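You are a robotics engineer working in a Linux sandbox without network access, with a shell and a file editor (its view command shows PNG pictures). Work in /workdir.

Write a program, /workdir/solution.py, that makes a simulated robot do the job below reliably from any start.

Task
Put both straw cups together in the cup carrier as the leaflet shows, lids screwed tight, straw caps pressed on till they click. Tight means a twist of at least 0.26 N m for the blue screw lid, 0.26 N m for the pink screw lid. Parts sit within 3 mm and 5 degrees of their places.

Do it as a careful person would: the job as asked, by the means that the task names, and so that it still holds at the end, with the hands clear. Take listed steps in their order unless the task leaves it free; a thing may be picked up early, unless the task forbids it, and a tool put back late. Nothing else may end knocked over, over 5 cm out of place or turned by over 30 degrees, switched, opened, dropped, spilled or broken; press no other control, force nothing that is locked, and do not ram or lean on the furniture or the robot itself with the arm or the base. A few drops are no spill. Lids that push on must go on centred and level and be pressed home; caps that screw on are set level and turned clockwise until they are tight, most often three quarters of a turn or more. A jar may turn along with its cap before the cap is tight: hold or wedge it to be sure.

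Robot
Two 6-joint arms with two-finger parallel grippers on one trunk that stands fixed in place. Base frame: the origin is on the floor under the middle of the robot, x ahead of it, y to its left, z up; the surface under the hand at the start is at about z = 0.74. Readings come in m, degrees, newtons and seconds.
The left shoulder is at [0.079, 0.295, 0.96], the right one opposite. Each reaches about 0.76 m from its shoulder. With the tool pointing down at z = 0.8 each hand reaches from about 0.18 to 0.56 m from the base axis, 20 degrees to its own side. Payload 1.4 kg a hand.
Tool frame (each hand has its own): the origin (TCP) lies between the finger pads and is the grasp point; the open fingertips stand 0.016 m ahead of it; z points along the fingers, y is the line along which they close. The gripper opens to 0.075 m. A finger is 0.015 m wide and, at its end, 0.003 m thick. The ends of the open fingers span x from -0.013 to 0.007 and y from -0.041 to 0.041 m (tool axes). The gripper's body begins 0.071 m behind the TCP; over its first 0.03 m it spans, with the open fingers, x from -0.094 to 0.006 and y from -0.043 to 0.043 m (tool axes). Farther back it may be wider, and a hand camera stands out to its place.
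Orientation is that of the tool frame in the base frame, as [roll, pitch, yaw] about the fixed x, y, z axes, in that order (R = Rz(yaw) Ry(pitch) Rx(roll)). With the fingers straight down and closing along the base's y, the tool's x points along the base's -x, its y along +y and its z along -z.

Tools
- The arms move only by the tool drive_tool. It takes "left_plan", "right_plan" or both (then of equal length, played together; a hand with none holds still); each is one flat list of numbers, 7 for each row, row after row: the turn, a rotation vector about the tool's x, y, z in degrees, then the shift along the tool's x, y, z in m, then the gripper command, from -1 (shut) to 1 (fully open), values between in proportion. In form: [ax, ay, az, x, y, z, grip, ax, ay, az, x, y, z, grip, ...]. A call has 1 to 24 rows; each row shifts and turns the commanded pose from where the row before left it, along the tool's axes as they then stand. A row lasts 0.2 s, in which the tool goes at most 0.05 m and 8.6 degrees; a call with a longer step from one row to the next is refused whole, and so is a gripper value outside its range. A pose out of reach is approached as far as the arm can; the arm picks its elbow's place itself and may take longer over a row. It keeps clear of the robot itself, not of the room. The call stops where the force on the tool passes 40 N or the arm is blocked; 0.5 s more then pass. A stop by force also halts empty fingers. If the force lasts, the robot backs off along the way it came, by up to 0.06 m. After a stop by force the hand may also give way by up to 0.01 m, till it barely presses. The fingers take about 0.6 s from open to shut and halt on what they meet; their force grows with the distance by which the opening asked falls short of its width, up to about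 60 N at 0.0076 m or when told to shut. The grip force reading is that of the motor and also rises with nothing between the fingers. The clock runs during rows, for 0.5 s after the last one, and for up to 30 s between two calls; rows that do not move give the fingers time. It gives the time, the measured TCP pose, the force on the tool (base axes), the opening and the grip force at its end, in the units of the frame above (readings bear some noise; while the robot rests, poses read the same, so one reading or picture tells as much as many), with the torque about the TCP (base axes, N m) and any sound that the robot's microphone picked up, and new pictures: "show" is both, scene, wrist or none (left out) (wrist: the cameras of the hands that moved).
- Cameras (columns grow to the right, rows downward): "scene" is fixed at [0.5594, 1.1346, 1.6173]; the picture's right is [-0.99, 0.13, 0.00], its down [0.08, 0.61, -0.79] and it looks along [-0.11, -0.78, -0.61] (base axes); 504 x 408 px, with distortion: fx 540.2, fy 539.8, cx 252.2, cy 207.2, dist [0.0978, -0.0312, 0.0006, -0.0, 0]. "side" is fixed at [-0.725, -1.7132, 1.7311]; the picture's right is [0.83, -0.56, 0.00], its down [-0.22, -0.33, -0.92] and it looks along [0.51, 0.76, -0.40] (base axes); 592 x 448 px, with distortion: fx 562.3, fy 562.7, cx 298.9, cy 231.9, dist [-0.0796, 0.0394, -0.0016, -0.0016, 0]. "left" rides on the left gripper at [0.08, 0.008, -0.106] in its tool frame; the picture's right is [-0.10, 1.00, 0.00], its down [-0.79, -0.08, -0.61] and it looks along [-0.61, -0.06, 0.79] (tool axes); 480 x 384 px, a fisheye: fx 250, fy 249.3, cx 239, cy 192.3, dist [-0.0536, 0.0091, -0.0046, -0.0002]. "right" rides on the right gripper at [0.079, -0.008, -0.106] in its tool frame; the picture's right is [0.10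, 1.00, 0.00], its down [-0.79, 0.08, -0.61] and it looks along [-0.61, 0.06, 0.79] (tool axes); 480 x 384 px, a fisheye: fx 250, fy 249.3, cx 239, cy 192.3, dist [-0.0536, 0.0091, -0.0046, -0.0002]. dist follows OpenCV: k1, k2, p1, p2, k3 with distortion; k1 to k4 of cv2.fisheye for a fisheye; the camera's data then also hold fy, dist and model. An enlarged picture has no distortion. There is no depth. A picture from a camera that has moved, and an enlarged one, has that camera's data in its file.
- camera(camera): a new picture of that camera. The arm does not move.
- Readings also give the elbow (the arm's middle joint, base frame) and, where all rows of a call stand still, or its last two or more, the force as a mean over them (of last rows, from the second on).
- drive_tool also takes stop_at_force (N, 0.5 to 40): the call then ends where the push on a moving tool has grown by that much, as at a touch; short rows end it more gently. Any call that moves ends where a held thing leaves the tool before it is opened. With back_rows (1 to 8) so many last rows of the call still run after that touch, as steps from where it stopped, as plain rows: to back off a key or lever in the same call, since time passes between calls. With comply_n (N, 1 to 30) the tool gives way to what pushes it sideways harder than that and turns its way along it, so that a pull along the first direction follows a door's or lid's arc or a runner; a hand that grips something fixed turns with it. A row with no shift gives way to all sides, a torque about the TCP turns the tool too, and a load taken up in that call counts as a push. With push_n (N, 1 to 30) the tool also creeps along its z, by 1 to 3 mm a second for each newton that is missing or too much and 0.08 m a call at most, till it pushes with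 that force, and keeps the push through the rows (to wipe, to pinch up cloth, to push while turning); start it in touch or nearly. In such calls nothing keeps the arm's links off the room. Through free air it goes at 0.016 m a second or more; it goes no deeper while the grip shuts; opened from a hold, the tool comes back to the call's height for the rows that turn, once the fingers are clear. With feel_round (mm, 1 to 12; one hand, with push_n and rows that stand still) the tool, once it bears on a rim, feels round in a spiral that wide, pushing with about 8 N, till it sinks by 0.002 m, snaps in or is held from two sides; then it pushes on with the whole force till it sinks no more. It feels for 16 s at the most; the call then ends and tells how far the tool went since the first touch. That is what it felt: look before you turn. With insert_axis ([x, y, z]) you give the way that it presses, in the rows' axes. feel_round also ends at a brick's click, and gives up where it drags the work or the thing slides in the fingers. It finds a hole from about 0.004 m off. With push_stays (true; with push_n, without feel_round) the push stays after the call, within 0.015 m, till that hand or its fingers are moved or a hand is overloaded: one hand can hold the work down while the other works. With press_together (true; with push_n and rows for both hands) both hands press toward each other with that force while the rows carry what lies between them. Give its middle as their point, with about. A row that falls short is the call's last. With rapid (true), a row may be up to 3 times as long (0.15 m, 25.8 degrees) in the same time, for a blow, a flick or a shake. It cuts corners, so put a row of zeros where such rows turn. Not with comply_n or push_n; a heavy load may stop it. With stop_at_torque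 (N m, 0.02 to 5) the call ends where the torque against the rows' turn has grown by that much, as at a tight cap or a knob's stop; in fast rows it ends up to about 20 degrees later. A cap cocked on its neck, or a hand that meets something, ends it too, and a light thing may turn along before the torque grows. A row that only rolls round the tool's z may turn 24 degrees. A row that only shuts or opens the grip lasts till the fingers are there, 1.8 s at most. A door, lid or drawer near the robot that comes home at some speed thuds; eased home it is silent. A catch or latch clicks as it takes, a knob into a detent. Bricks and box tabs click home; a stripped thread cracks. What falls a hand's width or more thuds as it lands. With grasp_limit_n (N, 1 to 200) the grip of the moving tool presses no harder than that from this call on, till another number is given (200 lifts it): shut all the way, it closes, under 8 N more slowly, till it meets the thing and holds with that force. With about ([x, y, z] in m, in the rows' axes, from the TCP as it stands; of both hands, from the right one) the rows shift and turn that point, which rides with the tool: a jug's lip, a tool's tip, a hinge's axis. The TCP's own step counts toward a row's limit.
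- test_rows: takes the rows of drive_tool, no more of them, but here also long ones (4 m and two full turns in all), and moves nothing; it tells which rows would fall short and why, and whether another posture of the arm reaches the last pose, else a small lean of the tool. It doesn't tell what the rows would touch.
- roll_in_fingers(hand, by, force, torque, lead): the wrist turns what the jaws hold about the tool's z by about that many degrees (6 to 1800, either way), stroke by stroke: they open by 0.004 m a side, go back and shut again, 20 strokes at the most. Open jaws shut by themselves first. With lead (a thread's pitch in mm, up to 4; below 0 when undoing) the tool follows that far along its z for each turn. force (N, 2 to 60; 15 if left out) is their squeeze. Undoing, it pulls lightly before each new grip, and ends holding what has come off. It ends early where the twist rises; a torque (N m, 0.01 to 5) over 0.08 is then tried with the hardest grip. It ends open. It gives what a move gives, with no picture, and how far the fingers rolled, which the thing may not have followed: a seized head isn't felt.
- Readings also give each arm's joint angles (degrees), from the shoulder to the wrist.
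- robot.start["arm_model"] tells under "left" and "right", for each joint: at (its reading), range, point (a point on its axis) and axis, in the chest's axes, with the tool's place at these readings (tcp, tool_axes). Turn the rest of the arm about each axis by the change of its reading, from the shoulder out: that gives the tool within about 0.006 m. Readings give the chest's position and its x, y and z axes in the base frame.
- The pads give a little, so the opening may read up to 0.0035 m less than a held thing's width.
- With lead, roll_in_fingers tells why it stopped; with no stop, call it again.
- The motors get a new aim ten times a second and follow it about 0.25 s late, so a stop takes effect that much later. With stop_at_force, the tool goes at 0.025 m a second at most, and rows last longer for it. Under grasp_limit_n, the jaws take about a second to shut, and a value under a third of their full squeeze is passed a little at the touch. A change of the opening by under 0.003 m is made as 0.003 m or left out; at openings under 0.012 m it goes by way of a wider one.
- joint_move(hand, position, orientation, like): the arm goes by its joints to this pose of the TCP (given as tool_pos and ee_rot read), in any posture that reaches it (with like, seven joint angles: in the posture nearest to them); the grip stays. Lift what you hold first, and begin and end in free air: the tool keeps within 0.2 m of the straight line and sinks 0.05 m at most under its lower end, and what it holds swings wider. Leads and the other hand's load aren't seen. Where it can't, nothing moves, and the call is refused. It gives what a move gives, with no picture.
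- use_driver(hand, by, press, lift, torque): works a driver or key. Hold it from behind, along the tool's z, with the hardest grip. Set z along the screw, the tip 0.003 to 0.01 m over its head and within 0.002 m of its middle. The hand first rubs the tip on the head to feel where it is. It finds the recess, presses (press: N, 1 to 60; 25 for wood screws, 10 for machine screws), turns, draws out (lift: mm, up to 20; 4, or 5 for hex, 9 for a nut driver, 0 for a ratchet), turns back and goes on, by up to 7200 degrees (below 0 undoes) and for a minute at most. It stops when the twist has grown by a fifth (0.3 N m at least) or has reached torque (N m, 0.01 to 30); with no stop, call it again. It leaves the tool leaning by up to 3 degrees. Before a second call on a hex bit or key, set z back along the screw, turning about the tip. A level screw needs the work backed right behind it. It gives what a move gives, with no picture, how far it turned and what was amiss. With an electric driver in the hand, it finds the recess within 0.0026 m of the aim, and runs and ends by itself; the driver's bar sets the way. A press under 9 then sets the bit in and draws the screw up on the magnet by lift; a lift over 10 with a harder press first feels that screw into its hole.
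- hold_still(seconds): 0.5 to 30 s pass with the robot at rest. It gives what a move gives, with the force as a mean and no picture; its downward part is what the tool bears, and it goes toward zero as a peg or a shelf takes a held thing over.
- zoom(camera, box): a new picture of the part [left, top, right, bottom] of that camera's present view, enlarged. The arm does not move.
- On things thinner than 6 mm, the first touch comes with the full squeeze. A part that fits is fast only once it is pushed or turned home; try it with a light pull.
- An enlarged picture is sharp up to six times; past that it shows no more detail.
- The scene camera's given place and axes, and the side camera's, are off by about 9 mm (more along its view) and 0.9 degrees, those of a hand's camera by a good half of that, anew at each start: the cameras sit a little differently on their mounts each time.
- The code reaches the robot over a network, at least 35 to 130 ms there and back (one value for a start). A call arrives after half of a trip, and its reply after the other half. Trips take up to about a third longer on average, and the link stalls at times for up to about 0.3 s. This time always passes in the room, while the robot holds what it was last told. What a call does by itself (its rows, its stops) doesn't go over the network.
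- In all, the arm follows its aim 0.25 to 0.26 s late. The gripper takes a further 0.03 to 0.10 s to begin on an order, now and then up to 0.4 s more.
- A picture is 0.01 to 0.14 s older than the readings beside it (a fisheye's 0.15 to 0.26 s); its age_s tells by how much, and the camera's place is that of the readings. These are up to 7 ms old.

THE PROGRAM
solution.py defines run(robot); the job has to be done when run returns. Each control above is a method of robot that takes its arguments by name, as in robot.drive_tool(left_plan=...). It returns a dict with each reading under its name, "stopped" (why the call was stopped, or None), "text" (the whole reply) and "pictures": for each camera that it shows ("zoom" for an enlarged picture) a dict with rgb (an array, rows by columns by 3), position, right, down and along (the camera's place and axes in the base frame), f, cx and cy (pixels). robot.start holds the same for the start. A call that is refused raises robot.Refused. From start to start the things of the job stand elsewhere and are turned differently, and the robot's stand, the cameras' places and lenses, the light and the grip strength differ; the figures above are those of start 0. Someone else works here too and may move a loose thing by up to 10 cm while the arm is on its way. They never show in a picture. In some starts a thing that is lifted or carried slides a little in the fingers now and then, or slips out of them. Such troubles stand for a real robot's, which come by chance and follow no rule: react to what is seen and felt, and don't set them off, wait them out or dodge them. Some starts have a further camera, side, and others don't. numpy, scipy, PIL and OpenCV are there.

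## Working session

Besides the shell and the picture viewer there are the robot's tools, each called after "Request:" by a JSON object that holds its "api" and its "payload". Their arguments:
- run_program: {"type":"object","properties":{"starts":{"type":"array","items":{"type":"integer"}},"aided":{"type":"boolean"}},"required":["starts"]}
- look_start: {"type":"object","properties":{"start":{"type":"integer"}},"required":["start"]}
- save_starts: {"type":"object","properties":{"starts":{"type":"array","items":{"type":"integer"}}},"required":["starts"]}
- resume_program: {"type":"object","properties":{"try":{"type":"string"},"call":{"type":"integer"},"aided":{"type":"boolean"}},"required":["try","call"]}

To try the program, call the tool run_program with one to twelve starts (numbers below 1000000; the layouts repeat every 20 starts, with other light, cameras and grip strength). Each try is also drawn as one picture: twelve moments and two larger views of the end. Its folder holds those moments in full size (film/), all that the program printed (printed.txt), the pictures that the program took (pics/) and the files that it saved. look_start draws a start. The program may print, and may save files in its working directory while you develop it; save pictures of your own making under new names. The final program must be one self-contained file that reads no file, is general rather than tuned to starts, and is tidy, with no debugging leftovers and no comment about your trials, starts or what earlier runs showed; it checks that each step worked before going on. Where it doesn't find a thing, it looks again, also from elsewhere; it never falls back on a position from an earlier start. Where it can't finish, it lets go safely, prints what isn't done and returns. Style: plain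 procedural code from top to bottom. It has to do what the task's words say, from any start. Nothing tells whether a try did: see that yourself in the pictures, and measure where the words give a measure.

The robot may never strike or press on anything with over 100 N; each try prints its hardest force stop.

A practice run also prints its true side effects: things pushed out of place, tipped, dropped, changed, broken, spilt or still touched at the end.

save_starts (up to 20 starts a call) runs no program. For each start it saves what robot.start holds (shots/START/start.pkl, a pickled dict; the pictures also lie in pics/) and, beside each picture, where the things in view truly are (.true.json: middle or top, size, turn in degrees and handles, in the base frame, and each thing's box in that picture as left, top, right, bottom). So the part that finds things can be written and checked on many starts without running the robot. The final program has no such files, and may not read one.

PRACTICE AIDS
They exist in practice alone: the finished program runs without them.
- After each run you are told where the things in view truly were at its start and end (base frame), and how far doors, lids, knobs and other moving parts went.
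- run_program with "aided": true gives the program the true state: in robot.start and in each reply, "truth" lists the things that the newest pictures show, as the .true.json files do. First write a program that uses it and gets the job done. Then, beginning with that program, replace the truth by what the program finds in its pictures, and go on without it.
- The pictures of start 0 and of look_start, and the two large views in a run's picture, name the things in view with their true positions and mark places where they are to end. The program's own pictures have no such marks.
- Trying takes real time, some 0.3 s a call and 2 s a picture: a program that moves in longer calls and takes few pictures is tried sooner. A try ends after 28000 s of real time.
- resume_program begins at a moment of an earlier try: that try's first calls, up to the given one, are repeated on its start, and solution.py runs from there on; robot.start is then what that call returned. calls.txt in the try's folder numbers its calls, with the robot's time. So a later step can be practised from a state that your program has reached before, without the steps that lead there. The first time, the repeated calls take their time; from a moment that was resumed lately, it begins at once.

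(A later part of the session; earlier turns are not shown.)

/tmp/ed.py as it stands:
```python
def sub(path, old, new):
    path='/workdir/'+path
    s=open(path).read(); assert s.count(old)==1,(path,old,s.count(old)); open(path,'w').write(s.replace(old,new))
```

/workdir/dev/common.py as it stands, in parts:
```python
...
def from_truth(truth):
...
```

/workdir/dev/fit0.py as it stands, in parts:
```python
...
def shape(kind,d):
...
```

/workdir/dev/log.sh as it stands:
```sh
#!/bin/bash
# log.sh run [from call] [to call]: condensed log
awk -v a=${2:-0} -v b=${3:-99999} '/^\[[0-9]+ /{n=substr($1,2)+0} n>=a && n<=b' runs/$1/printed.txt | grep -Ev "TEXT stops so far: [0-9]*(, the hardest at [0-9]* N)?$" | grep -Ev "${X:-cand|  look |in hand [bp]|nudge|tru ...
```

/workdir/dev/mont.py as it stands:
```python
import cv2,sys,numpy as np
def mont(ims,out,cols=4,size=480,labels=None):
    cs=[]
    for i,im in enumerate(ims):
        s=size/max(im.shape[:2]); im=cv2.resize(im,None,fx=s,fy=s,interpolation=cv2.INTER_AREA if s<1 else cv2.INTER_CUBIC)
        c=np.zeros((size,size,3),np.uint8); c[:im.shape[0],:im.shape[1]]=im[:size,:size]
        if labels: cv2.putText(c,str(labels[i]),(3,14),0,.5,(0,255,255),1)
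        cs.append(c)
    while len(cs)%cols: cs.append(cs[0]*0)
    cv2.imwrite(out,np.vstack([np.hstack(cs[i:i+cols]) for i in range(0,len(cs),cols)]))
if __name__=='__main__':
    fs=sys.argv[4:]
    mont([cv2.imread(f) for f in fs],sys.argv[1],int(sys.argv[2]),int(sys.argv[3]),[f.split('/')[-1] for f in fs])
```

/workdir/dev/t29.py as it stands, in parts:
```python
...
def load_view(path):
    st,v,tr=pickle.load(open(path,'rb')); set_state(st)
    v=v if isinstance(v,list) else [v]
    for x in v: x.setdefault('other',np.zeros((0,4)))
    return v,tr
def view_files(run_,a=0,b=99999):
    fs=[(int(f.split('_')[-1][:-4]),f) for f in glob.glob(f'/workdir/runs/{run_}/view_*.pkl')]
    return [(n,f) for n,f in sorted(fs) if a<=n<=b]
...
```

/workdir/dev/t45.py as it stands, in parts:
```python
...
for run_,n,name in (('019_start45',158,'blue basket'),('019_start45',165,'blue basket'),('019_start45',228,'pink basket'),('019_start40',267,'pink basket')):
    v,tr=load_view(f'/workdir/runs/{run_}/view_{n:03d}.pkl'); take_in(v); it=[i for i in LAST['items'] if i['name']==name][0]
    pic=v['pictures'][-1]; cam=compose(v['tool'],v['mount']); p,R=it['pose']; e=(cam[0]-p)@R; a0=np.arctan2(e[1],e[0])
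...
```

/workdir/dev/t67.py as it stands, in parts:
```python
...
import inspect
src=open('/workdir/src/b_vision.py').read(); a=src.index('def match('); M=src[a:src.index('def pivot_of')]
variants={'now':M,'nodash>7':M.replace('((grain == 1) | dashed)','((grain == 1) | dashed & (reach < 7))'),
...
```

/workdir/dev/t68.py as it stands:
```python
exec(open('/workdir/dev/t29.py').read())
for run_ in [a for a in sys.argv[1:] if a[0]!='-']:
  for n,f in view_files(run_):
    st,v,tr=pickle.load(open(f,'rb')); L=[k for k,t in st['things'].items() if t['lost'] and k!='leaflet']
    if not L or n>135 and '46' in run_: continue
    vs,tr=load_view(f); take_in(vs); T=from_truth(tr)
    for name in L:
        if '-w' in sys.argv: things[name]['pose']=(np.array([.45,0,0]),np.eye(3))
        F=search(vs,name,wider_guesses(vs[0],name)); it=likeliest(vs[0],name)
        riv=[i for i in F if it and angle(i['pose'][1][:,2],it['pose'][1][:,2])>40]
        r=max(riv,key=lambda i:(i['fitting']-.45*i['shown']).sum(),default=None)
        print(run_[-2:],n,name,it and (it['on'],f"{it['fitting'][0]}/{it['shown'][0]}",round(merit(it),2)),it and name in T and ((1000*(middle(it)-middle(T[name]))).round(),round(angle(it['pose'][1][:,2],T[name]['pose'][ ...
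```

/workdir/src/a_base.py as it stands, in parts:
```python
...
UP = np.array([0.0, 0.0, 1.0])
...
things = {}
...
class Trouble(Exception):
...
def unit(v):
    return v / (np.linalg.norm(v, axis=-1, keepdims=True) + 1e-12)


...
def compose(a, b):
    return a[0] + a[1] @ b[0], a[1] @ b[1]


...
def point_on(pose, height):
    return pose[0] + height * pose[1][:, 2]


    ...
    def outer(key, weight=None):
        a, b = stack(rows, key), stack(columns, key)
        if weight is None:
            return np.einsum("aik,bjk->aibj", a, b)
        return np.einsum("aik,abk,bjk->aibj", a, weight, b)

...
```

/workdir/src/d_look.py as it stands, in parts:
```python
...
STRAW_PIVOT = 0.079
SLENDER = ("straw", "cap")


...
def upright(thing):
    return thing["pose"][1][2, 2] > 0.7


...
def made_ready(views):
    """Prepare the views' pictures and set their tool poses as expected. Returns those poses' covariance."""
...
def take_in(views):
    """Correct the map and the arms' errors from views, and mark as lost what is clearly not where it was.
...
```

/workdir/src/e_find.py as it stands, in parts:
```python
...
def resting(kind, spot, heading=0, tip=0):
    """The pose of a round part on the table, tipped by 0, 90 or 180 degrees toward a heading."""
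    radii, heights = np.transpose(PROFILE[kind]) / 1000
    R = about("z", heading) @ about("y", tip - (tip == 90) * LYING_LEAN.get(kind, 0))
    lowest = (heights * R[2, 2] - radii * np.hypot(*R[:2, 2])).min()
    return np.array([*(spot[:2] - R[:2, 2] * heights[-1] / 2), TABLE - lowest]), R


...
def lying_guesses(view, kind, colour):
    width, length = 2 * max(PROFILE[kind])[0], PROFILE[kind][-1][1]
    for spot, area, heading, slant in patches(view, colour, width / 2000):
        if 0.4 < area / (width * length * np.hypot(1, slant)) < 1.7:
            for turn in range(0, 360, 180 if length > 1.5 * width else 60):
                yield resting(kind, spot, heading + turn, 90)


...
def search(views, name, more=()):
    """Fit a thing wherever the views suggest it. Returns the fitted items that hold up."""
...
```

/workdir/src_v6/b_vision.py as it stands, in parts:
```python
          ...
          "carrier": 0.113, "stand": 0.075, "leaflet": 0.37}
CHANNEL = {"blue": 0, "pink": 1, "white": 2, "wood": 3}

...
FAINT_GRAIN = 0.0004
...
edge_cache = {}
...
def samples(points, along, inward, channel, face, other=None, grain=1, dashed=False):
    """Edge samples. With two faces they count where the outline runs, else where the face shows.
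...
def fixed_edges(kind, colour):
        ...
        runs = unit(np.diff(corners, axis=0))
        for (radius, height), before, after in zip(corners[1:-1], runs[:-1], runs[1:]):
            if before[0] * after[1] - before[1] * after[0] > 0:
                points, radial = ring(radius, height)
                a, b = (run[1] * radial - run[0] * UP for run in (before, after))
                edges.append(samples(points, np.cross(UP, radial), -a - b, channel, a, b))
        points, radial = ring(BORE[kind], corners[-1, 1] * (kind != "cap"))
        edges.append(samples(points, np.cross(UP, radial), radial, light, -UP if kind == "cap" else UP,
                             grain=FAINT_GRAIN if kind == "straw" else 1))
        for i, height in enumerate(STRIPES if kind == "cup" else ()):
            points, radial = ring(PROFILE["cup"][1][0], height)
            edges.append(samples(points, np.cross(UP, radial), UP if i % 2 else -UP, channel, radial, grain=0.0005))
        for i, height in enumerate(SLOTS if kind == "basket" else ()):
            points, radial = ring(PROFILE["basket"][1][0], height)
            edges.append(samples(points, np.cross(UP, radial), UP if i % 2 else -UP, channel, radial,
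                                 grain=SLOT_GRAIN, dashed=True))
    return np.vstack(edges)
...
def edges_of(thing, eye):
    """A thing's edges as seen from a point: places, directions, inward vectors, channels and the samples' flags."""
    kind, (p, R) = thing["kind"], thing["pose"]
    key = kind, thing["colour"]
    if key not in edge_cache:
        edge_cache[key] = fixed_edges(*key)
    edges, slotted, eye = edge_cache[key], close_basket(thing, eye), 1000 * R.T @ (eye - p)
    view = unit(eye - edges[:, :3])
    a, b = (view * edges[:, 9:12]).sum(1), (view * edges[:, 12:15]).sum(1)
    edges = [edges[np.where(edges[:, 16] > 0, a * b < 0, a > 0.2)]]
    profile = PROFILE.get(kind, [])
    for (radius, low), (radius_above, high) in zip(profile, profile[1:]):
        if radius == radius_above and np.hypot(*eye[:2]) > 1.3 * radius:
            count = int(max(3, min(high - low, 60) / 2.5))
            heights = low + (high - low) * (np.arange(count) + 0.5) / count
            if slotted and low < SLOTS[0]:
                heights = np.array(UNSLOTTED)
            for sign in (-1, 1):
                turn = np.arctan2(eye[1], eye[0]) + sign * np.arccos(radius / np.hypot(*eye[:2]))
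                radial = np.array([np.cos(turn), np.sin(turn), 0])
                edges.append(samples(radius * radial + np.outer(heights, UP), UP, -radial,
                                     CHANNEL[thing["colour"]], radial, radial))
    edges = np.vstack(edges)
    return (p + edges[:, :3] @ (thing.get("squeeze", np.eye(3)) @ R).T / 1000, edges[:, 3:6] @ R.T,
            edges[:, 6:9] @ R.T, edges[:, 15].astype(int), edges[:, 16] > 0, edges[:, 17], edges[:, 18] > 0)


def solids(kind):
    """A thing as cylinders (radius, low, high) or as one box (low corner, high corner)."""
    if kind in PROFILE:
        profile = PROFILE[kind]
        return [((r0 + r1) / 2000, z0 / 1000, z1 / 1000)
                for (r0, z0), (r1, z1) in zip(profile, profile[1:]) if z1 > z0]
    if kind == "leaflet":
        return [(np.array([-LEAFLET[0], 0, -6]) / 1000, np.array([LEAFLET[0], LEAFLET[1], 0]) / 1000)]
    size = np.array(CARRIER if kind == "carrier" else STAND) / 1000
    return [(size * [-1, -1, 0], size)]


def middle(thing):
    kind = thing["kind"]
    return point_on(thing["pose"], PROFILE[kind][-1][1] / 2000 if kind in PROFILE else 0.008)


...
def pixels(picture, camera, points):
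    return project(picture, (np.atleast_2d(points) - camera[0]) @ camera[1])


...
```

View /workdir/v/s.jpg

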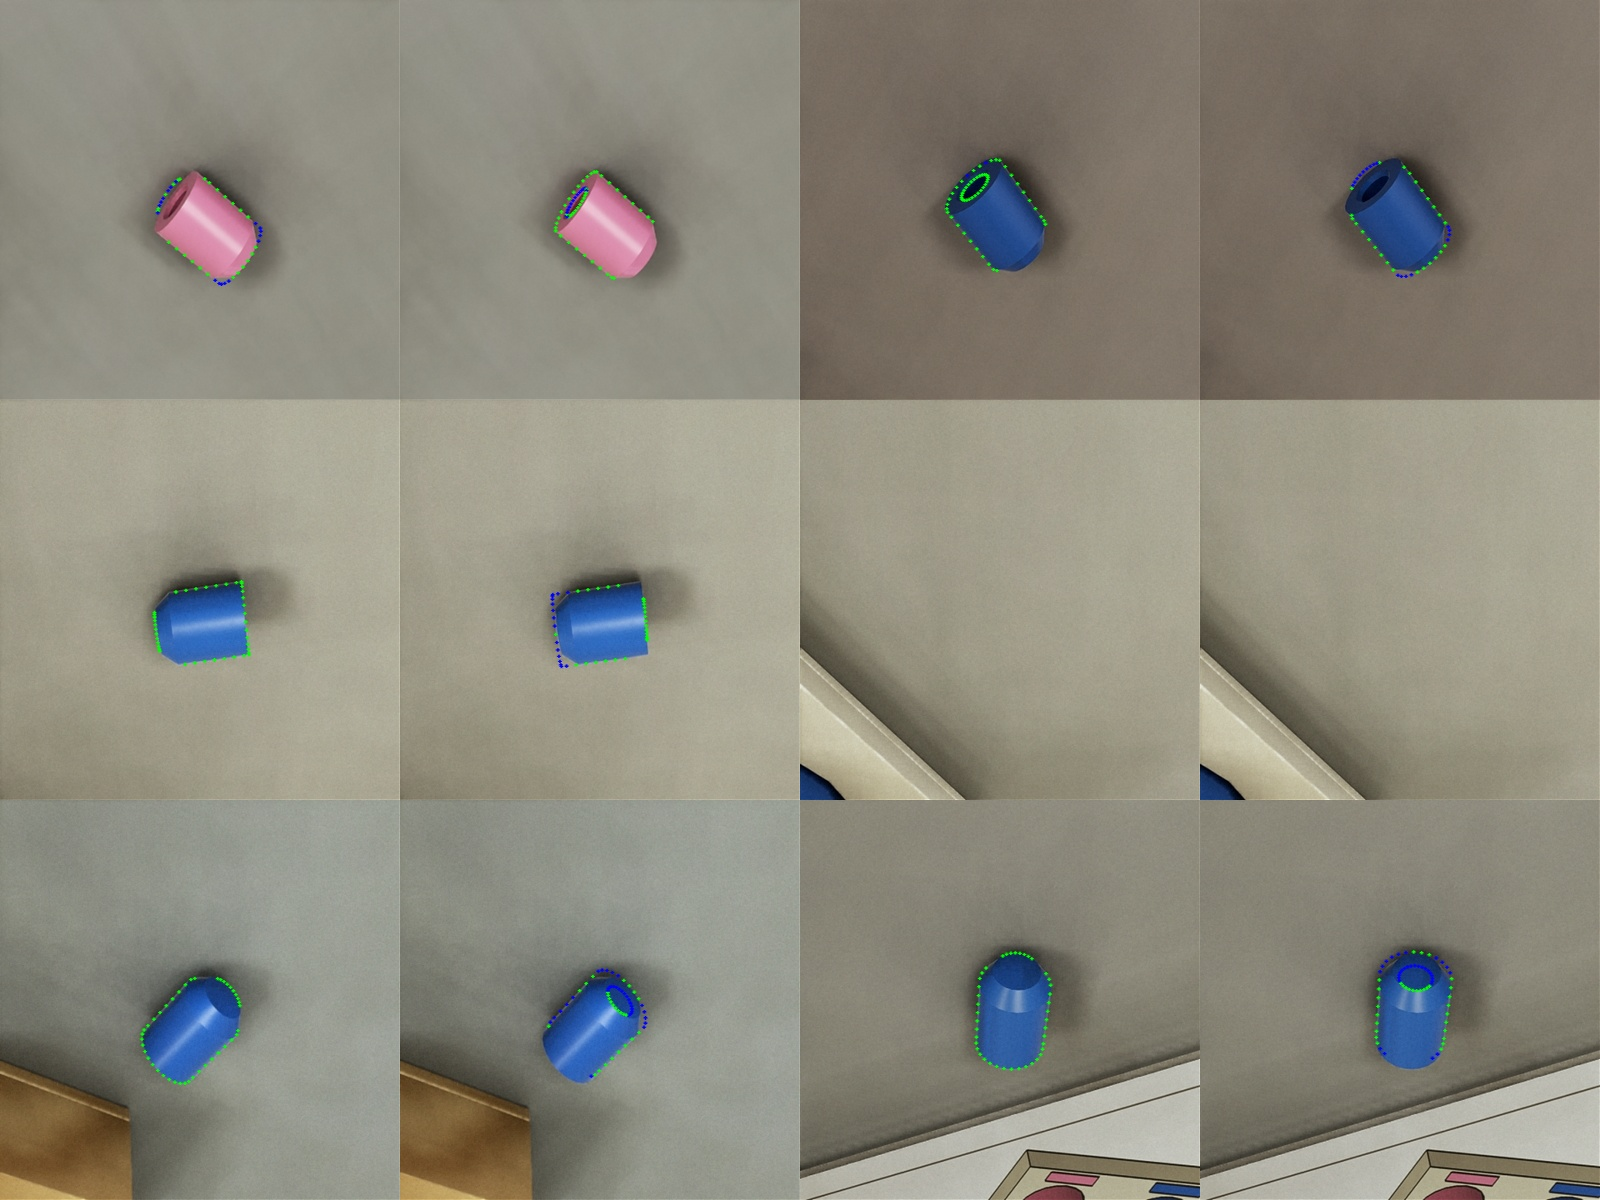

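```bash
cd /workdir; export OMP_NUM_THREADS=1 OPENBLAS_NUM_THREADS=1; cat dev/load.py | head -60; cat > dev/t70.py <<'EOF'
# collect close views of lying caps (views with zoom on the cap); the true pose is the map's pose after the run's successful use
exec(open('/workdir/dev/t29.py').read())
out=[]
for run_ in sorted(os.listdir('/workdir/runs')):
  if run_<'019': continue
  for n,f in view_files(run_):
    st,v,tr=pickle.load(open(f,'rb'))
    v=v if isinstance(v,list) else [v]
    if len(v[0]['raw'])<2: continue
    vs,tr=load_view(f); vs=vs[:1]
    for name in ('blue cap','pink cap'):
        t=things[name]
        if t['held'] or t['on'] or upright(t): continue
        made_ready(vs); cam=compose(vs[0]['tool'],vs[0]['mount']); pic=vs[0]['raw'][1]
        u=pixels(pic,cam,middle(t))[0]; h,w=pic['rgb'].shape[:2]
        if 60<u[0]<w-60 and 60<u[1]<h-60 and np.linalg.norm(middle(t)-cam[0])<0.33:
            out.append((run_,n,name,t['lost'],round(np.linalg.norm(middle(t)-cam[0]),2),round(pic['f'])))
pickle.dump(out,open('/tmp/capviews.pkl','wb')); print(len(out)); print(out)
EOF
sed -i '1a import os' dev/t70.py; time python3 dev/t70.py | cut -c1-5000
```

```text
import sys,glob,pickle,json,time
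sys.path.insert(0,'/workdir/dev')
for _f in sorted(glob.glob('/workdir/src/*.py')): exec(compile(open(_f).read(),_f,'exec'))
from mont import mont
exec(open('/workdir/dev/common.py').read())
V='-v' in sys.argv
def trace(*a):
    if V: print(*a)
def truth_of(start):
    seen={}
    for f in glob.glob(f'/workdir/shots/{start%20}/pics/*.true.json'):
        for t in json.load(open(f))['things']: seen[(t['name'],tuple(t['centre']))]=t
    return from_truth([seen[k] for k in sorted(seen)])
def set_state(s):
    things.clear(); things.update(s['things']); arms.update(s['arms']); errors.clear(); learn(s['fixes'])
    for t in things.values(): t.setdefault('home',False); t.setdefault('turned',0); t.setdefault('pressed',0); t.setdefault('tried',[])
    for a in arms.values(): a.setdefault('watching',False)

import types
_m=types.ModuleType('gripmod'); _m.Grip=Grip; Grip.__module__='gripmod'; sys.modules['gripmod']=_m
np.set_printoptions(precision=2,suppress=True,linewidth=190,legacy='1.25')
140
[('019_start40', 69, 'pink cap', False, 0.33, 363), ('019_start40', 230, 'pink cap', False, 0.26, 693), ('019_start40', 283, 'pink cap', False, 0.33, 852), ('019_start40', 360, 'pink cap', False, 0.31, 683), ('019_start40', 407, 'pink cap', False, 0.31, 694), ('019_start40', 431, 'pink cap', False, 0.31, 692), ('020_start45', 557, 'blue cap', True, 0.3, 1136), ('020_start45', 561, 'blue cap', False, 0.16, 565), ('020_start45', 574, 'blue cap', True, 0.3, 1121), ('020_start45', 578, 'blue cap', False, 0.16, 560), ('020_start45', 591, 'blue cap', True, 0.3, 1119), ('020_start45', 595, 'blue cap', False, 0.17, 555), ('020_start45', 608, 'blue cap', True, 0.3, 1087), ('020_start45', 612, 'blue cap', False, 0.16, 548), ('020_start45', 625, 'blue cap', True, 0.3, 1138), ('020_start45', 629, 'blue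 cap', False, 0.17, 560), ('021_start42', 48, 'pink cap', False, 0.23, 700), ('021_start42', 55, 'pink cap', False, 0.22, 672), ('021_start42', 384, 'pink cap', False, 0.29, 527), ('021_start42', 396, 'pink cap', False, 0.29, 599), ('021_start42', 497, 'blue cap', True, 0.3, 1150), ('021_start42', 500, 'blue cap', False, 0.17, 678), ('021_start42', 514, 'blue cap', False, 0.17, 1338), ('021_start42', 517, 'blue cap', True, 0.28, 1145), ('021_start42', 520, 'blue cap', False, 0.18, 795), ('021_start42', 580, 'pink cap', True, 0.27, 1147), ('021_start42', 583, 'pink cap', False, 0.17, 685), ('021_start53', 356, 'blue cap', False, 0.33, 550), ('021_start53', 368, 'blue cap', False, 0.33, 560), ('021_start53', 545, 'blue cap', True, 0.3, 1138), ('021_start53', 549, 'blue cap', False, 0.17, 665), ('021_start53', 566, 'blue cap', False, 0.17, 1369), ('021_start53', 569, 'blue cap', True, 0.28, 1145), ('021_start53', 572, 'blue cap', False, 0.18, 803), ('021_start53', 750, 'blue cap', True, 0.28, 1132), ('021_start53', 753, 'blue cap', False, 0.18, 773), ('022_start53', 586, 'blue cap', False, 0.17, 681), ('022_start53', 600, 'blue cap', False, 0.17, 1367), ('022_start53', 603, 'blue cap', True, 0.28, 1147), ('022_start53', 606, 'blue cap', False, 0.19, 821), ('022_start53', 682, 'pink cap', True, 0.28, 1168), ('022_start53', 685, 'pink cap', False, 0.18, 782), ('023_start63', 145, 'blue cap', False, 0.33, 524), ('023_start63', 379, 'pink cap', True, 0.28, 1148), ('023_start63', 596, 'blue cap', True, 0.28, 1150), ('023_start63', 599, 'blue cap', False, 0.16, 644), ('023_start63', 617, 'blue cap', False, 0.16, 1266), ('023_start63', 620, 'blue cap', True, 0.28, 1140), ('023_start63', 624, 'blue cap', False, 0.17, 763), ('023_start63', 721, 'pink cap', True, 0.28, 1162), ('023_start63',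 724, 'pink cap', False, 0.16, 656), ('023_start67', 427, 'blue cap', False, 0.3, 654), ('023_start67', 540, 'blue cap', True, 0.28, 1154), ('023_start67', 543, 'blue cap', False, 0.16, 646), ('023_start67', 550, 'blue cap', True, 0.28, 1144), ('023_start67', 553, 'blue cap', False, 0.16, 622), ('023_start67', 560, 'blue cap', True, 0.28, 1168), ('023_start67', 563, 'blue cap', False, 0.16, 614), ('023_start67', 570, 'blue cap', True, 0.28, 1156), ('023_start67', 573, 'blue cap', False, 0.16, 599), ('023_start67', 581, 'blue cap', True, 0.28, 1179), ('023_start67', 584, 'blue cap', False, 0.16, 584), ('023_start67', 589, 'blue cap', True, 0.28, 1145), ('023_start67', 592, 'blue cap', False, 0.16, 608), ('023_start67', 600, 'blue cap', True, 0.28, 1165), ('023_start67', 603, 'blue cap', False, 0.16, 618), ('023_start67', 610, 'blue cap', True, 0.28, 1197), ('023_start67', 613, 'blue cap', False, 0.16, 558), ('023_start67', 621, 'blue cap', True, 0.28, 1136), ('023_start67', 624, 'blue cap', False, 0.16, 597), ('023_start67', 632, 'blue cap', True, 0.28, 1161), ('023_start67', 635, 'blue cap', False, 0.16, 619), ('024_start51', 77, 'blue cap', False, 0.27, 622), ('024_start51', 84, 'blue cap', False, 0.27, 624), ('024_start51', 90, 'blue cap', False, 0.27, 610), ('024_start51', 94, 'blue cap', False, 0.27, 646), ('024_start51', 99, 'blue cap', False, 0.27, 587), ('024_start51', 167, 'blue cap', False, 0.3, 732), ('024_start51', 171, 'blue cap', False, 0.33, 713), ('024_start51', 240, 'blue cap', False, 0.32, 786), ('024_start51', 341, 'pink cap', False, 0.23, 658), ('024_start51', 344, 'blue cap', False, 0.32, 684), ('024_start51', 350, 'blue cap', False, 0.31, 650), ('024_start51', 355, 'blue cap', False, 0.31, 663), ('024_start51', 361, 'blue cap', False, 0.31, 659), ('024_start51',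 365, 'blue cap', False, 0.3, 654), ('024_start51', 370, 'blue cap', False, 0.32, 700), ('024_start51', 409, 'blue cap', False, 0.31, 639), ('024_start51', 589, 'blue cap', False, 0.17, 645), ('024_start51', 605, 'blue cap', False, 0.17, 1316), ('024_start51', 608, 'blue cap', True, 0.28, 1142), ('024_start51', 611, 'blue cap', False, 0.18, 786), ('024_start51', 714, 'pink cap', True, 0.28, 1125), ('024_start51', 717, 'pink cap', False, 0.16, 598), ('024_start52', 407, 'blue cap', False, 0.3, 691), ('024_start52', 563, 'blue cap', True, 0.28, 1144), ('024_start52', 566, 
real	1m10.401s
user	1m1.094s
sys	0m4.699s
```

```bash
cd /workdir; export OMP_NUM_THREADS=1 OPENBLAS_NUM_THREADS=1; cat > dev/t71.py <<'EOF'
exec(open('/workdir/dev/t29.py').read())
C=[c for c in pickle.load(open('/tmp/capviews.pkl','rb')) if c[5]>1000 or c[4]<0.2]
src=open('/workdir/src/b_vision.py').read()
def variant(k):
    s=src
    if k>=1: s=s.replace('FAINT_GRAIN if kind == "straw" else 1','FAINT_GRAIN if kind in ("straw","cap") else 1')
    if k>=2:
        s=s.replace('''        if radius == radius_above and np.hypot(*eye[:2]) > 1.3 * radius:
''','''        slope = (radius_above - radius) / max(high - low, 1e-9)
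        level = radius + slope * (eye[2] - low)
        if (radius == radius_above or kind == "cap") and np.hypot(*eye[:2]) > 1.3 * abs(level):
''').replace('count = int(max(3, min(high - low, 60) / 2.5))','count = int(max(3 + 2 * (slope != 0), min(high - low, 60) / 2.5))').replace('np.arccos(radius / np.hypot(*eye[:2]))','np.arccos(level / np.hypot(*eye[:2]))').replace('''samples(radius * radial + np.outer(heights, UP), UP, -radial,''','''samples(radius * radial + np.outer(heights - low, UP + slope * radial) + low * UP, unit(UP + slope * radial), -radial,''')
        s=s.replace('return [((r0 + r1) / 2000, z0','return [(((r0 + r1) / 2000 if kind != "cap" else min(r0, r1) / 1000), z0')
    g=globals(); f=g['fit']; exec(s,g)
R={}
for run_,n,name,lost_,d,f in C:
    variant(0)
    vs,tr=load_view(f'/workdir/runs/{run_}/view_{n:03d}.pkl'); vs=vs[:1]; p0=things[name]['pose']; things[name]['lost']=True; take_in(vs); T=from_truth(tr)
    h=np.degrees(np.arctan2(p0[1][1,2],p0[1][0,2])); m=middle(things[name])
    g=[q for q in lying_guesses(vs[0],'cap',name.split()[0]) if np.linalg.norm(point_on(q,.012)-m)<0.02]
    row=[]
    for k in range(3):
        variant(k); edge_cache.clear()
        F=search(vs,name,[resting('cap',m,h,90),resting('cap',m,h+180,90)])
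        F=[i for i in F if np.linalg.norm(middle(i)-m)<0.02 and abs(i['pose'][1][2,2])<.5]
        w=lambda i:(i['fitting']-.45*i['shown']).sum()
        a=[max([i for i in F if s*i['pose'][1][:,2]@p0[1][:,2]>0],key=w,default=None) for s in (1,-1)]
        row.append([(int(i['fitting'][0]),int(i['shown'][0])) if i else (0,0) for i in a])
    R[run_,n,name,lost_]=row
pickle.dump(R,open('/tmp/capres.pkl','wb'))
EOF
time python3 dev/t71.py; python3 - <<'EOF'
import pickle,numpy as np
R=pickle.load(open('/tmp/capres.pkl','rb'))
print(len(R))
for k in range(3):
  for c in (.45,.6,.75):
    m=np.array([(r[k][0][0]-c*r[k][0][1])-(r[k][1][0]-c*r[k][1][1]) for key,r in R.items()]); L=np.array([key[3] for key in R])
    print(k,c,np.sort(abs(m[L]))[:6].round(),np.median(abs(m[L])).round(),'|',np.sort(m[~L])[:8].round())
for key,r in R.items():
    m=[(x[0][0]-.6*x[0][1])-(x[1][0]-.6*x[1][1]) for x in r]
    if min(map(abs,m))<8 or len(set(np.sign(m)))>1: print(key,r)
EOF
```

```text
93
0 0.45 [ 0.  5.  7. 12. 12. 13.] 21.0 | [-43. -20.  -3.  -2.  -2.  -1.  -0.   0.]
0 0.6 [ 3.  4.  5.  7. 10. 12.] 23.0 | [-36. -14.  -1.  -0.   0.   1.   1.   5.]
0 0.75 [2. 4. 7. 8. 8. 8.] 26.0 | [-30.  -8.  -7.  -7.  -6.  -1.  -0.   0.]
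1 0.45 [ 7.  7.  9. 10. 10. 10.] 15.0 | [-37. -18.  -6.  -3.  -2.  -2.  -1.  -1.]
1 0.6 [ 4.  7.  8.  8.  9. 10.] 18.0 | [-34. -16. -10.  -7.  -2.  -1.   0.   0.]
1 0.75 [ 0.  4.  5.  7.  8. 13.] 21.0 | [-32. -14. -14. -11.  -5.  -3.  -2.  -2.]
2 0.45 [ 6. 10. 11. 12. 12. 13.] 23.0 | [-56. -40.  -3.  -2.  -2.  -0.  -0.   0.]
2 0.6 [ 5.  7.  9. 12. 16. 17.] 24.0 | [-52. -36.  -4.  -2.  -2.   0.   1.   2.]
2 0.75 [ 3.  4.  8. 12. 16. 17.] 26.0 | [-48. -32.  -6.  -5.  -3.   0.   1.   5.]
('021_start42', 500, 'blue cap', False) [[(113, 130), (69, 76)], [(90, 102), (69, 76)], [(95, 112), (84, 104)]]
('021_start42', 514, 'blue cap', False) [[(100, 131), (66, 76)], [(75, 103), (66, 76)], [(81, 112), (80, 104)]]
('021_start53', 545, 'blue cap', True) [[(69, 76), (104, 128)], [(69, 76), (87, 100)], [(92, 104), (106, 112)]]
('021_start53', 753, 'blue cap', False) [[(82, 120), (60, 82)], [(66, 92), (60, 82)], [(106, 132), (63, 104)]]
('023_start63', 617, 'blue cap', False) [[(102, 128), (69, 75)], [(74, 100), (69, 75)], [(90, 112), (76, 104)]]
('023_start63', 721, 'pink cap', True) [[(76, 118), (48, 83)], [(76, 90), (48, 83)], [(90, 132), (52, 104)]]
('023_start67', 543, 'blue cap', False) [[(28, 46), (26, 42)], [(28, 46), (28, 42)], [(28, 46), (28, 42)]]
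('023_start67', 553, 'blue cap', False) [[(55, 62), (66, 100)], [(55, 62), (61, 80)], [(55, 62), (61, 80)]]
('023_start67', 563, 'blue cap', False) [[(58, 66), (81, 112)], [(58, 66), (70, 90)], [(60, 66), (71, 91)]]
('023_start67', 573, 'blue cap', False) [[(62, 68), (89, 124)], [(62, 68), (71, 100)], [(64, 72), (75, 100)]]
('023_start67', 584, 'blue cap', False) [[(0, 0), (0, 0)], [(0, 0), (0, 0)], [(0, 0), (0, 0)]]
('023_start67', 592, 'blue cap', False) [[(60, 64), (79, 124)], [(60, 64), (68, 88)], [(59, 64), (68, 88)]]
('023_start67', 603, 'blue cap', False) [[(56, 66), (78, 120)], [(56, 66), (65, 94)], [(55, 68), (68, 92)]]
('023_start67', 624, 'blue cap', False) [[(58, 66), (87, 124)], [(58, 66), (71, 96)], [(58, 68), (71, 96)]]
('023_start67', 635, 'blue cap', False) [[(58, 66), (82, 122)], [(58, 66), (69, 88)], [(59, 66), (69, 88)]]
('024_start51', 589, 'blue cap', False) [[(126, 137), (68, 76)], [(91, 109), (68, 76)], [(95, 112), (80, 84)]]
('024_start51', 605, 'blue cap', False) [[(110, 134), (66, 75)], [(84, 106), (66, 75)], [(89, 112), (82, 104)]]
('024_start51', 717, 'pink cap', False) [[(68, 72), (95, 140)], [(68, 72), (85, 112)], [(80, 84), (85, 112)]]
('024_start52', 566, 'blue cap', False) [[(67, 72), (99, 140)], [(67, 72), (87, 112)], [(79, 84), (87, 112)]]
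('024_start52', 668, 'pink cap', True) [[(75, 118), (60, 84)], [(73, 90), (60, 84)], [(85, 132), (61, 104)]]
('025_start54', 582, 'blue cap', True) [[(70, 76), (99, 130)], [(70, 76), (93, 102)], [(89, 104), (99, 112)]]
('025_start65', 671, 'blue cap', False) [[(71, 72), (102, 140)], [(71, 72), (90, 112)], [(82, 84), (90, 112)]]
real	1m21.811s
user	1m20.959s
sys	0m0.151s
```

```bash
cd /workdir; export OMP_NUM_THREADS=1 OPENBLAS_NUM_THREADS=1; python3 - <<'EOF'
exec(open('/tmp/ed.py').read())
sub('src/b_vision.py','grain=FAINT_GRAIN if kind == "straw" else 1','grain=FAINT_GRAIN if kind in SLENDER else 1')
sub('src/d_look.py','SLENDER = ("straw", "cap")\n','')
sub('src/b_vision.py','CHANNEL = {"blue"','SLENDER = ("straw", "cap")\nCHANNEL = {"blue"')
EOF
grep -n "SLENDER" src/*.py | head -3
(python3 dev/t27.py 22 23 24 25 26 27 28 29 > /tmp/t27a.txt 2>&1 &) ; python3 dev/t68.py -w 021_start42 021_start53 023_start63 024_start51 024_start52 025_start54 025_start65 026_start57 2>&1 | cut -c1-150; cat /tmp/t27a.txt | cut -c1-220
```

```text
src/b_vision.py:26:SLENDER = ("straw", "cap")
src/b_vision.py:102:                             grain=FAINT_GRAIN if kind in SLENDER else 1))
src/d_look.py:134:    blind = unit(pivot_of(item) - compose(view["tool"], view["mount"])[0]) * (kind in SLENDER and not both)
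42 497 blue cap (None, '92/98', 0.67) (array([-10.,   8.,  -0.]), 0) rival 70/75
42 517 blue cap (None, '88/92', 0.67) (array([-7.,  4., -0.]), 91) rival 56/82
42 580 pink cap (None, '51/58', 0.52) (array([-0.,  7.,  0.]), 0) rival 49/84
53 545 blue cap (None, '87/100', 0.62) (array([-2.,  3.,  0.]), 0) rival 69/76
53 569 blue cap (None, '84/90', 0.65) (array([-2.,  3.,  0.]), 0) rival 54/84
53 741 blue cap (None, '23/24', 0.36) (array([ 113., -317.,    3.]), 90) rival 29/38
53 744 blue cap None None rival None
53 747 blue cap (None, '30/30', 0.43) (array([-2.,  5., -0.]), 90) rival 28/42
53 750 blue cap (None, '61/64', 0.59) (array([-1.,  2., -0.]), 90) rival 63/84
53 843 blue cap ('blue straw', '69/84', 0.56) (array([-1.,  4.,  1.]), 7) rival 21/30
63 38 blue basket (None, '23/38', 0.29) (array([178., -91.,   0.]), 0) rival 32/53
63 43 blue basket (None, '120/209', 0.48) (array([82., -9., -0.]), 0) rival 64/110
63 47 blue basket (None, '252/289', 0.77) (array([ 6., -1.,  0.]), 0) rival 81/154
63 50 blue basket (None, '267/318', 0.75) (array([ 6., -0.,  0.]), 0) rival 17/40
63 353 pink cap (None, '17/24', 0.27) (array([ 53., 405.,   3.]), 90) rival 8/12
63 359 pink cap None None rival None
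63 363 pink cap (None, '17/20', 0.28) (array([ 55., 409.,   3.]), 90) rival 13/20
63 367 pink cap None None rival None
63 370 pink cap None None rival None
63 375 pink cap (None, '23/24', 0.36) (array([ 53., 410.,   3.]), 90) rival 23/26
63 379 pink cap (None, '81/90', 0.62) (array([ 8.,  0., -0.]), 0) rival 55/83
63 596 blue cap (None, '64/78', 0.54) (array([ 8.,  0., -0.]), 0) rival 52/84
63 620 blue cap (None, '86/92', 0.65) (array([ 8., -1., -0.]), 1) rival 58/80
63 721 pink cap (None, '76/90', 0.58) (array([ 8., -1., -0.]), 0) rival 48/83
51 585 blue cap (None, '90/98', 0.65) (array([10., -7., -0.]), 1) rival 61/77
51 608 blue cap (None, '87/92', 0.66) (array([11., -5., -0.]), 0) rival 64/81
51 714 pink cap (None, '66/79', 0.55) (array([ 8., -5., -0.]), 0) rival 54/92
52 563 blue cap (None, '70/78', 0.59) (array([ 3., -3., -0.]), 2) rival 54/92
52 645 pink cap (None, '67/82', 0.55) (array([-4., -9., -0.]), 3) rival 41/84
52 668 pink cap (None, '73/90', 0.56) (array([ 3., -1., -0.]), 0) rival 60/84
54 127 pink basket (None, '41/54', 0.44) (array([  9., 317.,   0.]), 180) rival 21/29
54 127 pink cap None None rival None
54 130 pink basket (None, '38/58', 0.39) (array([  8., 318.,  -0.]), 180) rival 39/72
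54 130 pink cap None None rival None
54 135 pink basket (None, '51/72', 0.46) (array([ -2., 347.,   0.]), 0) rival 56/96
54 135 pink cap None None rival None
54 139 pink basket (None, '284/318', 0.79) (array([-5., -4.,  0.]), 0) rival 89/171
54 139 pink cap (None, '54/64', 0.52) (array([-7., -5.,  0.]), 2) rival 56/82
54 142 pink cap (None, '81/92', 0.61) (array([-6., -6., -0.]), 2) rival 49/82
54 214 pink basket (None, '222/255', 0.75) (array([-3., -4.,  0.]), 0) rival 26/66
54 217 pink basket (None, '273/309', 0.78) (array([-3., -4.,  0.]), 0) rival 72/145
54 321 blue lid ('blue cup', '169/207', 0.68) (array([-1., -5.,  2.]), 1) rival 32/34
54 360 pink lid (None, '111/151', 0.58) (array([-1., -6.,  0.]), 0) rival 102/124
54 363 pink lid (None, '171/221', 0.66) (array([-3., -6.,  0.]), 0) rival 119/148
54 582 blue cap (None, '93/102', 0.65) (array([ 2., -4.,  0.]), 0) rival 70/76
54 609 blue cap (None, '77/84', 0.62) (array([ 3., -1., -0.]), 2) rival 64/84
54 697 pink cap (None, '78/92', 0.59) (array([-1., -7., -0.]), 1) rival 54/82
65 51 pink cup None None rival None
65 57 pink cup (None, '28/29', 0.41) (array([30., 17.,  0.]), 0) rival 25/28
65 60 pink cup (None, '128/150', 0.67) (array([-8., -6., -0.]), 0) rival 58/79
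65 64 pink cup (None, '161/204', 0.66) (array([-8., -6., -0.]), 0) rival 53/98
65 67 pink cup (None, '161/197', 0.68) (array([-8., -6., -0.]), 0) rival 56/96
65 70 pink cup (None, '155/197', 0.65) (array([-8., -6., -0.]), 0) rival 50/116
65 75 pink cup (None, '138/162', 0.68) (array([-8., -6., -0.]), 0) rival 64/91
65 78 pink cup (None, '303/374', 0.73) (array([-8., -6., -0.]), 0) rival 43/61
65 81 pink cup (None, '390/438', 0.82) (array([-9., -6.,  0.]), 0) rival 145/326
65 554 blue cap (None, '72/77', 0.62) (array([ -1., -11.,  -0.]), 1) rival 66/77
65 578 blue cap (None, '76/82', 0.62) (array([ 4., -5., -0.]), 89) rival 60/84
65 662 blue cap None None rival None
65 665 blue cap (None, '35/35', 0.47) (array([  4., -12.,  -0.]), 177) rival 33/34
65 668 blue cap (None, '70/76', 0.6) (array([ 1., -9., -0.]), 0) rival 65/100
65 798 pink cap (None, '57/74', 0.5) (array([ -7., -13.,  -0.]), 1) rival 68/108
57 55 pink bumper (None, '170/213', 0.67) (array([-8., -7.,  0.]), 0) rival 103/129
57 58 pink bumper (None, '223/294', 0.67) (array([-9., -8., -0.]), 0) rival 141/176
57 528 blue cap (None, '92/94', 0.69) (array([ 5., -8., -0.]), 2) rival 57/80
57 552 blue cap (None, '89/92', 0.67) (array([ 3., -8., -0.]), 1) rival 57/81
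57 637 pink cap (None, '66/83', 0.54) (array([ 0., -8., -0.]), 1) rival 46/90
22 31.3s off [ 4.94 -3.84] -0.7 med 0.7  caps 0 2
23 29.2s off [-6.86  1.27] 0.4 med 0.5  caps 1 3
24 26.0s off [-1.47 -0.64] -0.3 med 0.5  caps 0 1
25 26.9s off [5.06 6.57] 1.6 med 0.7 pink cap:3 caps 2 175
26 28.3s off [-6.99 -7.71] -1.6 med 1.0  caps 2 1
27 28.7s off [-2.95  1.03] 0.7 med 0.8 pink cap:5 caps 1 176
28 25.3s off [-0.56 -2.71] -0.6 med 0.6 pink cap:3 caps 1 174
29 29.4s off [-4.06 -0.79] 0.5 med 0.8  caps 2 3
```

```bash
cd /workdir; export OMP_NUM_THREADS=1 OPENBLAS_NUM_THREADS=1; cat dev/mockall.sh dev/mk.sh dev/final.sh dev/brief.sh; cat dev/hook.py; time dev/mockall.sh 2>&1 | cut -c1-200
```

```text
#!/bin/bash
cd /workdir; export OMP_NUM_THREADS=1 OPENBLAS_NUM_THREADS=1
one(){ echo "L$1 $(python3 dev/mock.py $1 2>&1 | grep -v " True " | sed 's/ *stand by//' | uniq | tr '\n' ' ' | cut -c1-330)"; }
export -f one; echo ${@:-$(seq 0 19)} | tr ' ' '\n' | xargs -P2 -I{} bash -c 'one {}'
#!/bin/bash
# dev build: mk.sh [experiment]
cd /workdir; cat src/*.py dev/hook.py $1 > solution.py; echo "run = guarded(run)" >> solution.py; python3 -m py_compile solution.py
#!/bin/bash
cd /workdir; python3 - <<'P'
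import glob,re
s=''.join(open(f).read() for f in sorted(glob.glob('src/*.py')))
s=re.sub(r'\n *if [^\n]*:\n *trace\([^\n]*(?=\n {4}\S)','',s) if False else s
s=''.join(l for l in s.splitlines(True) if not l.lstrip().startswith('trace(') and not l.rstrip().endswith('# dev'))
open('solution.py','w').write(s.rstrip('\n')+'\n')
P
python3 -m py_compile solution.py; python3 -m pyflakes solution.py 2>/dev/null; wc solution.py
#!/bin/bash
for r in "$@"; do echo == $r; X='cand|  look |in hand [bp]|nudge|truth|STATE|turned|stand by|align|entering|down|wring|press|stroke [0-9]{3} |screw|tightening|click|settled\? [a-z]* (bumper|cup|basket|lid)' W=110 /workdir/dev/log.sh $r; grep -E "^\[[0-9]+ [0-9]+s\] align" /workdir/runs/$r/printed.txt | awk '{k=$4" "$5; n[k]++} END{for(k in n) printf "%s:%d  ",k,n[k]; print ""}'; done


import pickle,time,re,os
np.set_printoptions(precision=2,suppress=True,linewidth=170,legacy='1.25')
DEV=dict(n=0,t=0,log=[],truth=[],t0=time.time(),limit=1700,troubles=0,most=9)
import sys,types
_m=types.ModuleType('gripmod'); _m.Grip=Grip; Grip.__module__='gripmod'; sys.modules['gripmod']=_m
def light_state():
    return dict(things=things,arms=arms,fixes=errors.get('fixes'),heard=heard,n=DEV['n'])
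def trace(*a):
    print(f"[{DEV['n']} {DEV['t']:.0f}s]",*a)
    if a[0]=='STATE':
        pickle.dump(light_state(),open(f'state_{DEV["n"]}.pkl','wb'))
        if a[1] in BASE: truth(a[1])
    if a[0] in('align','entering','stroke'): truth(*(stack_under(BASE[a[1]])[:2][::-1]+[a[1]] if a[1] in BASE else [f'{c} {k}' for c in COLOURS for k in('lid','cup')]))
def load_state(path):
    s=pickle.load(open(path,'rb')); things.update(s['things']); arms.update(s['arms']); heard[:]=s['heard']; DEV['n']=s['n']
    errors.clear(); learn(s['fixes'])
    for t in things.values(): t.setdefault('turned',0); t.setdefault('home',False); t.setdefault('pressed',0); t.setdefault('tried',[])
    for a in arms.values(): a.setdefault('watching',False)
def truth(*names):
    names=['basket' if 'basket' in n else n.replace(' lid',' screw lid').replace(' cap',' straw cap') for n in names]
    out=[f"{t['name']} {t['centre'][:2]} z{t['foot_top_z'][0]} yaw {t['yaw']:.0f} t{t['tilt']}" for n in names for t in DEV['truth'] if t['name'].endswith(n)]
    if out: print('        truth',' | '.join(out))
class Spy:
    def __init__(s,robot): s.r=robot; s.start=robot.start; s.Refused=robot.Refused
    def __getattr__(s,name):
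        def call(**kw):
            if DEV['t']>DEV['limit'] or DEV['troubles']>DEV['most']: raise RuntimeError('dev limit')
            r=getattr(s.r,name)(**kw); DEV['n']+=1; DEV['t']=r.get('time_s',DEV['t'])
            if r.get('truth') and name=='camera': DEV['truth']=r['truth']
            extra=[l for l in r['text'].split('\n') if (not re.match(r'(time_s|left|right|chest|[\d.]+ times)',l) or 'reach' in l) and l.strip()]
            if extra and name not in('camera','zoom'): trace('   TEXT',' | '.join(extra)[:300])
            DEV['log'].append((DEV['n'],name,{k:v for k,v in r.items() if k not in('pictures','truth','text')},{h:arms[h]['aim'].copy() for h in arms}))
            return r
        return call
_take_in,_fit=take_in,best_fit
def best_fit(*a):
    r=_fit(*a); DEV['views'],DEV['items']=r[:2]; return r
def take_in(views):
    pickle.dump((light_state(),views,DEV['truth']),open(f'view_{DEV["n"]:03d}.pkl','wb'))
    seen=_take_in(views); m=[n for n,t in things.items() if t['lost']]
    for k,view in enumerate(DEV['views']):
        d=twist_between(view['expected'],view['tool'])
        trace('  look',view['hand'][0],'innov',np.r_[np.degrees(d[:3]),1000*d[3:]].round(1),' '.join(f"{i['name'].replace('blue ','b').replace('pink ','p')}:{i['shown'][k]}/{i['fitting'][k]/i['shown'][k]:.1f}" for i in DEV['items'] if len(i['shown'])>k and i['shown'][k]>=10),'LOST %s'%m if m else '')
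    return seen
def guarded(f):
    def run(robot):
        robot=Spy(robot)
        try: f(robot)
        finally:
            pickle.dump(DEV['log'],open('log.pkl','wb')); trace('real',round(time.time()-DEV['t0']))
    return run
def go_on(robot,path,first):
    load_state(path); names=[f'{c} {k}' for k in PROFILE for c in COLOURS]
    for name in names[names.index(first[0]):names.index(first[-1])+1]:
        if 'bumper' in name or things[BASE[name]].get('home'): persist(robot,name,advance)
        for other in names[:names.index(name)]:
            if not things[other]['home']: persist(robot,other,advance)
_recover=recover
def recover(robot,name):
    DEV['troubles']+=1; return _recover(robot,name)
def resumed(robot,paths,first):
    pic=list(robot.start['pictures'].values())[-1]
    def far(path):
        s=pickle.load(open(path,'rb'))
        return min(np.linalg.norm(compose(tool_at(h,s['arms'][h]['q']),nominal_mount(h))[0]-pic['position']) for h in HANDS)
    path=min(paths,key=far); print('from',path,round(far(path),4)); go_on(robot,path,first)
L1  right 74 (13.7, 0.28, 68, 82)  left 66 (13.4, 0.28, 68, 85)  right 137 (11.7, 0.23, 68, 81)  right 70 (13.8, 0.28, 68, 81)  left 127 (11.7, 0.23, 68, 80)  right 64 (13.7, 0.28, 68, 82) Both cups a
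L0  right 56 (13.7, 0.28, 68, 80)  left 82 (13.6, 0.28, 68, 85)  right 63 (13.3, 0.28, 68, 93)  left 62 (13.7, 0.28, 68, 83)  right 114 (11.6, 0.23, 68, 80)  left 68 (13.7, 0.28, 68, 84) Both cups are
L2  left 68 (13.7, 0.28, 68, 85)  left 49 (13.9, 0.28, 68, 79)  right 77 (14.5, 0.28, 58, 97)  left 71 (14.1, 0.28, 68, 85)  left 97 (10.8, 0.23, 55, 87)  left 49 (13.6, 0.28, 68, 84) Both cups are to
L3  right 47 (14.0, 0.28, 68, 76)  right 38 (16.7, 0.28, 70, 89)  right 46 (15.0, 0.34, 55, 91)  right 48 (13.6, 0.28, 68, 82)  left 72 (14.0, 0.28, 55, 107)  right 40 (14.3, 0.28, 68, 74) Both cups a
L4  left 64 (15.2, 0.28, 68, 79)  left 64 (14.7, 0.28, 68, 73)  right 82 (15.6, 0.28, 58, 108)  left 69 (13.7, 0.28, 68, 85)  left 116 (14.4, 0.28, 55, 107)  left 70 (14.2, 0.28, 68, 77) Both cups are
L5  left 59 (14.1, 0.28, 68, 77)  left 47 (14.4, 0.28, 68, 83)  right 67 (13.6, 0.28, 68, 92)  left 60 (13.7, 0.28, 68, 82)  left 80 (12.3, 0.23, 68, 76)  left 52 (14.4, 0.28, 68, 75) Both cups are to
L6  left 67 (13.9, 0.28, 68, 82)  left 66 (14.4, 0.28, 68, 76)  right 13 (19.1, 0.28, 70, 61)  left 71 (14.5, 0.28, 68, 74)  left 122 (12.0, 0.23, 68, 80)  left 67 (14.0, 0.28, 68, 80) Both cups are t
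L7  right 62 (13.6, 0.28, 68, 86)  left 67 (13.8, 0.28, 68, 83)  right 18 (19.4, 0.28, 70, 63)  left 67 (13.8, 0.28, 68, 79)  right 73 (14.5, 0.28, 58, 97)  left 71 (14.5, 0.28, 68, 73) Both cups are 
L8  right 60 (13.7, 0.28, 68, 91)  right 70 (13.5, 0.28, 68, 89)  right 89 (14.6, 0.28, 68, 108)  left 60 (13.7, 0.28, 68, 82)  left 80 (13.9, 0.28, 68, 87)  right 67 (13.9, 0.28, 68, 77) Both cups ar
L9  left 71 (13.7, 0.28, 68, 88)  left 59 (13.8, 0.28, 68, 80)  left 14 (19.2, 0.28, 70, 64)  left 73 (14.4, 0.28, 68, 74)  left 78 (13.3, 0.28, 68, 90)  left 64 (13.7, 0.28, 68, 81) Both cups are tog
L10  right 46 (14.3, 0.28, 68, 86)  left 65 (13.6, 0.28, 68, 82)  right 66 (14.1, 0.28, 68, 104)  right 51 (14.4, 0.28, 68, 74)  left 67 (13.4, 0.28, 68, 95)  right 66 (13.7, 0.28, 68, 82) Both cups a
L11  left 72 (13.5, 0.28, 68, 93)  left 55 (14.1, 0.28, 68, 89)  right 98 (14.8, 0.28, 55, 113)  right 67 (13.9, 0.28, 68, 77)  left 134 (11.3, 0.23, 68, 87)  right 58 (13.6, 0.28, 68, 80) Both cups a
L12  left 64 (14.8, 0.28, 68, 71)  left 56 (14.5, 0.28, 68, 75)  right 12 (19.1, 0.28, 70, 61)  left 72 (14.4, 0.28, 68, 74)  right 34 (14.2, 0.28, 68, 96)  left 60 (14.0, 0.28, 68, 80) Both cups are 
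L13  right 61 (13.4, 0.28, 68, 87)  left 46 (14.3, 0.28, 68, 85)  right 66 (13.6, 0.28, 68, 98)  left 71 (13.7, 0.28, 68, 83)  left 43 (13.8, 0.28, 68, 80)  left 51 (14.5, 0.28, 68, 73) Both cups are 
L14  left 60 (14.0, 0.28, 68, 77)  left 47 (14.4, 0.28, 68, 84)  right 72 (13.6, 0.28, 68, 100)  left 66 (13.7, 0.28, 68, 82)  left 21 (17.3, 0.34, 68, 78)  left 51 (14.4, 0.28, 68, 74) Both cups are 
L15  right 63 (13.8, 0.28, 68, 81)  right 62 (13.7, 0.28, 68, 87)  right 76 (13.9, 0.28, 68, 100)  right 70 (13.7, 0.28, 68, 83)  left 86 (14.3, 0.28, 55, 113)  right 61 (14.4, 0.28, 68, 75) Both cups
L16  left 66 (13.5, 0.28, 68, 83)  left 59 (14.0, 0.28, 68, 78)  right 81 (14.2, 0.28, 68, 99)  right 63 (13.7, 0.28, 68, 81)  left 111 (11.8, 0.23, 68, 80)  left 59 (13.7, 0.28, 68, 82) Both cups are
L17  left 63 (13.6, 0.28, 68, 88)  left 62 (14.0, 0.28, 68, 78)  right 97 (14.7, 0.28, 68, 97)  right 65 (13.9, 0.28, 68, 78)  right 127 (11.7, 0.23, 68, 80)  left 69 (13.8, 0.28, 68, 81) Both cups ar
L18  left 62 (13.6, 0.28, 68, 81)  left 60 (14.0, 0.28, 68, 77)  right 125 (11.7, 0.23, 68, 80)  right 65 (13.7, 0.28, 68, 81)  left 8 (23.8, 0.28, 70, 61)  left 66 (13.7, 0.28, 68, 82) Both cups are 
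L19  left 64 (13.5, 0.28, 68, 83)  left 59 (14.0, 0.28, 68, 78)  right 66 (14.5, 0.28, 58, 97)  right 63 (13.7, 0.28, 68, 81)  left 112 (11.8, 0.23, 68, 81)  left 59 (13.7, 0.28, 68, 82) Both cups are
real	5m21.890s
user	10m15.354s
sys	0m3.432s
```

```bash
cd /workdir; rm -rf src_v7; cp -r src src_v7; dev/mk.sh
```

```text
(no output)
```

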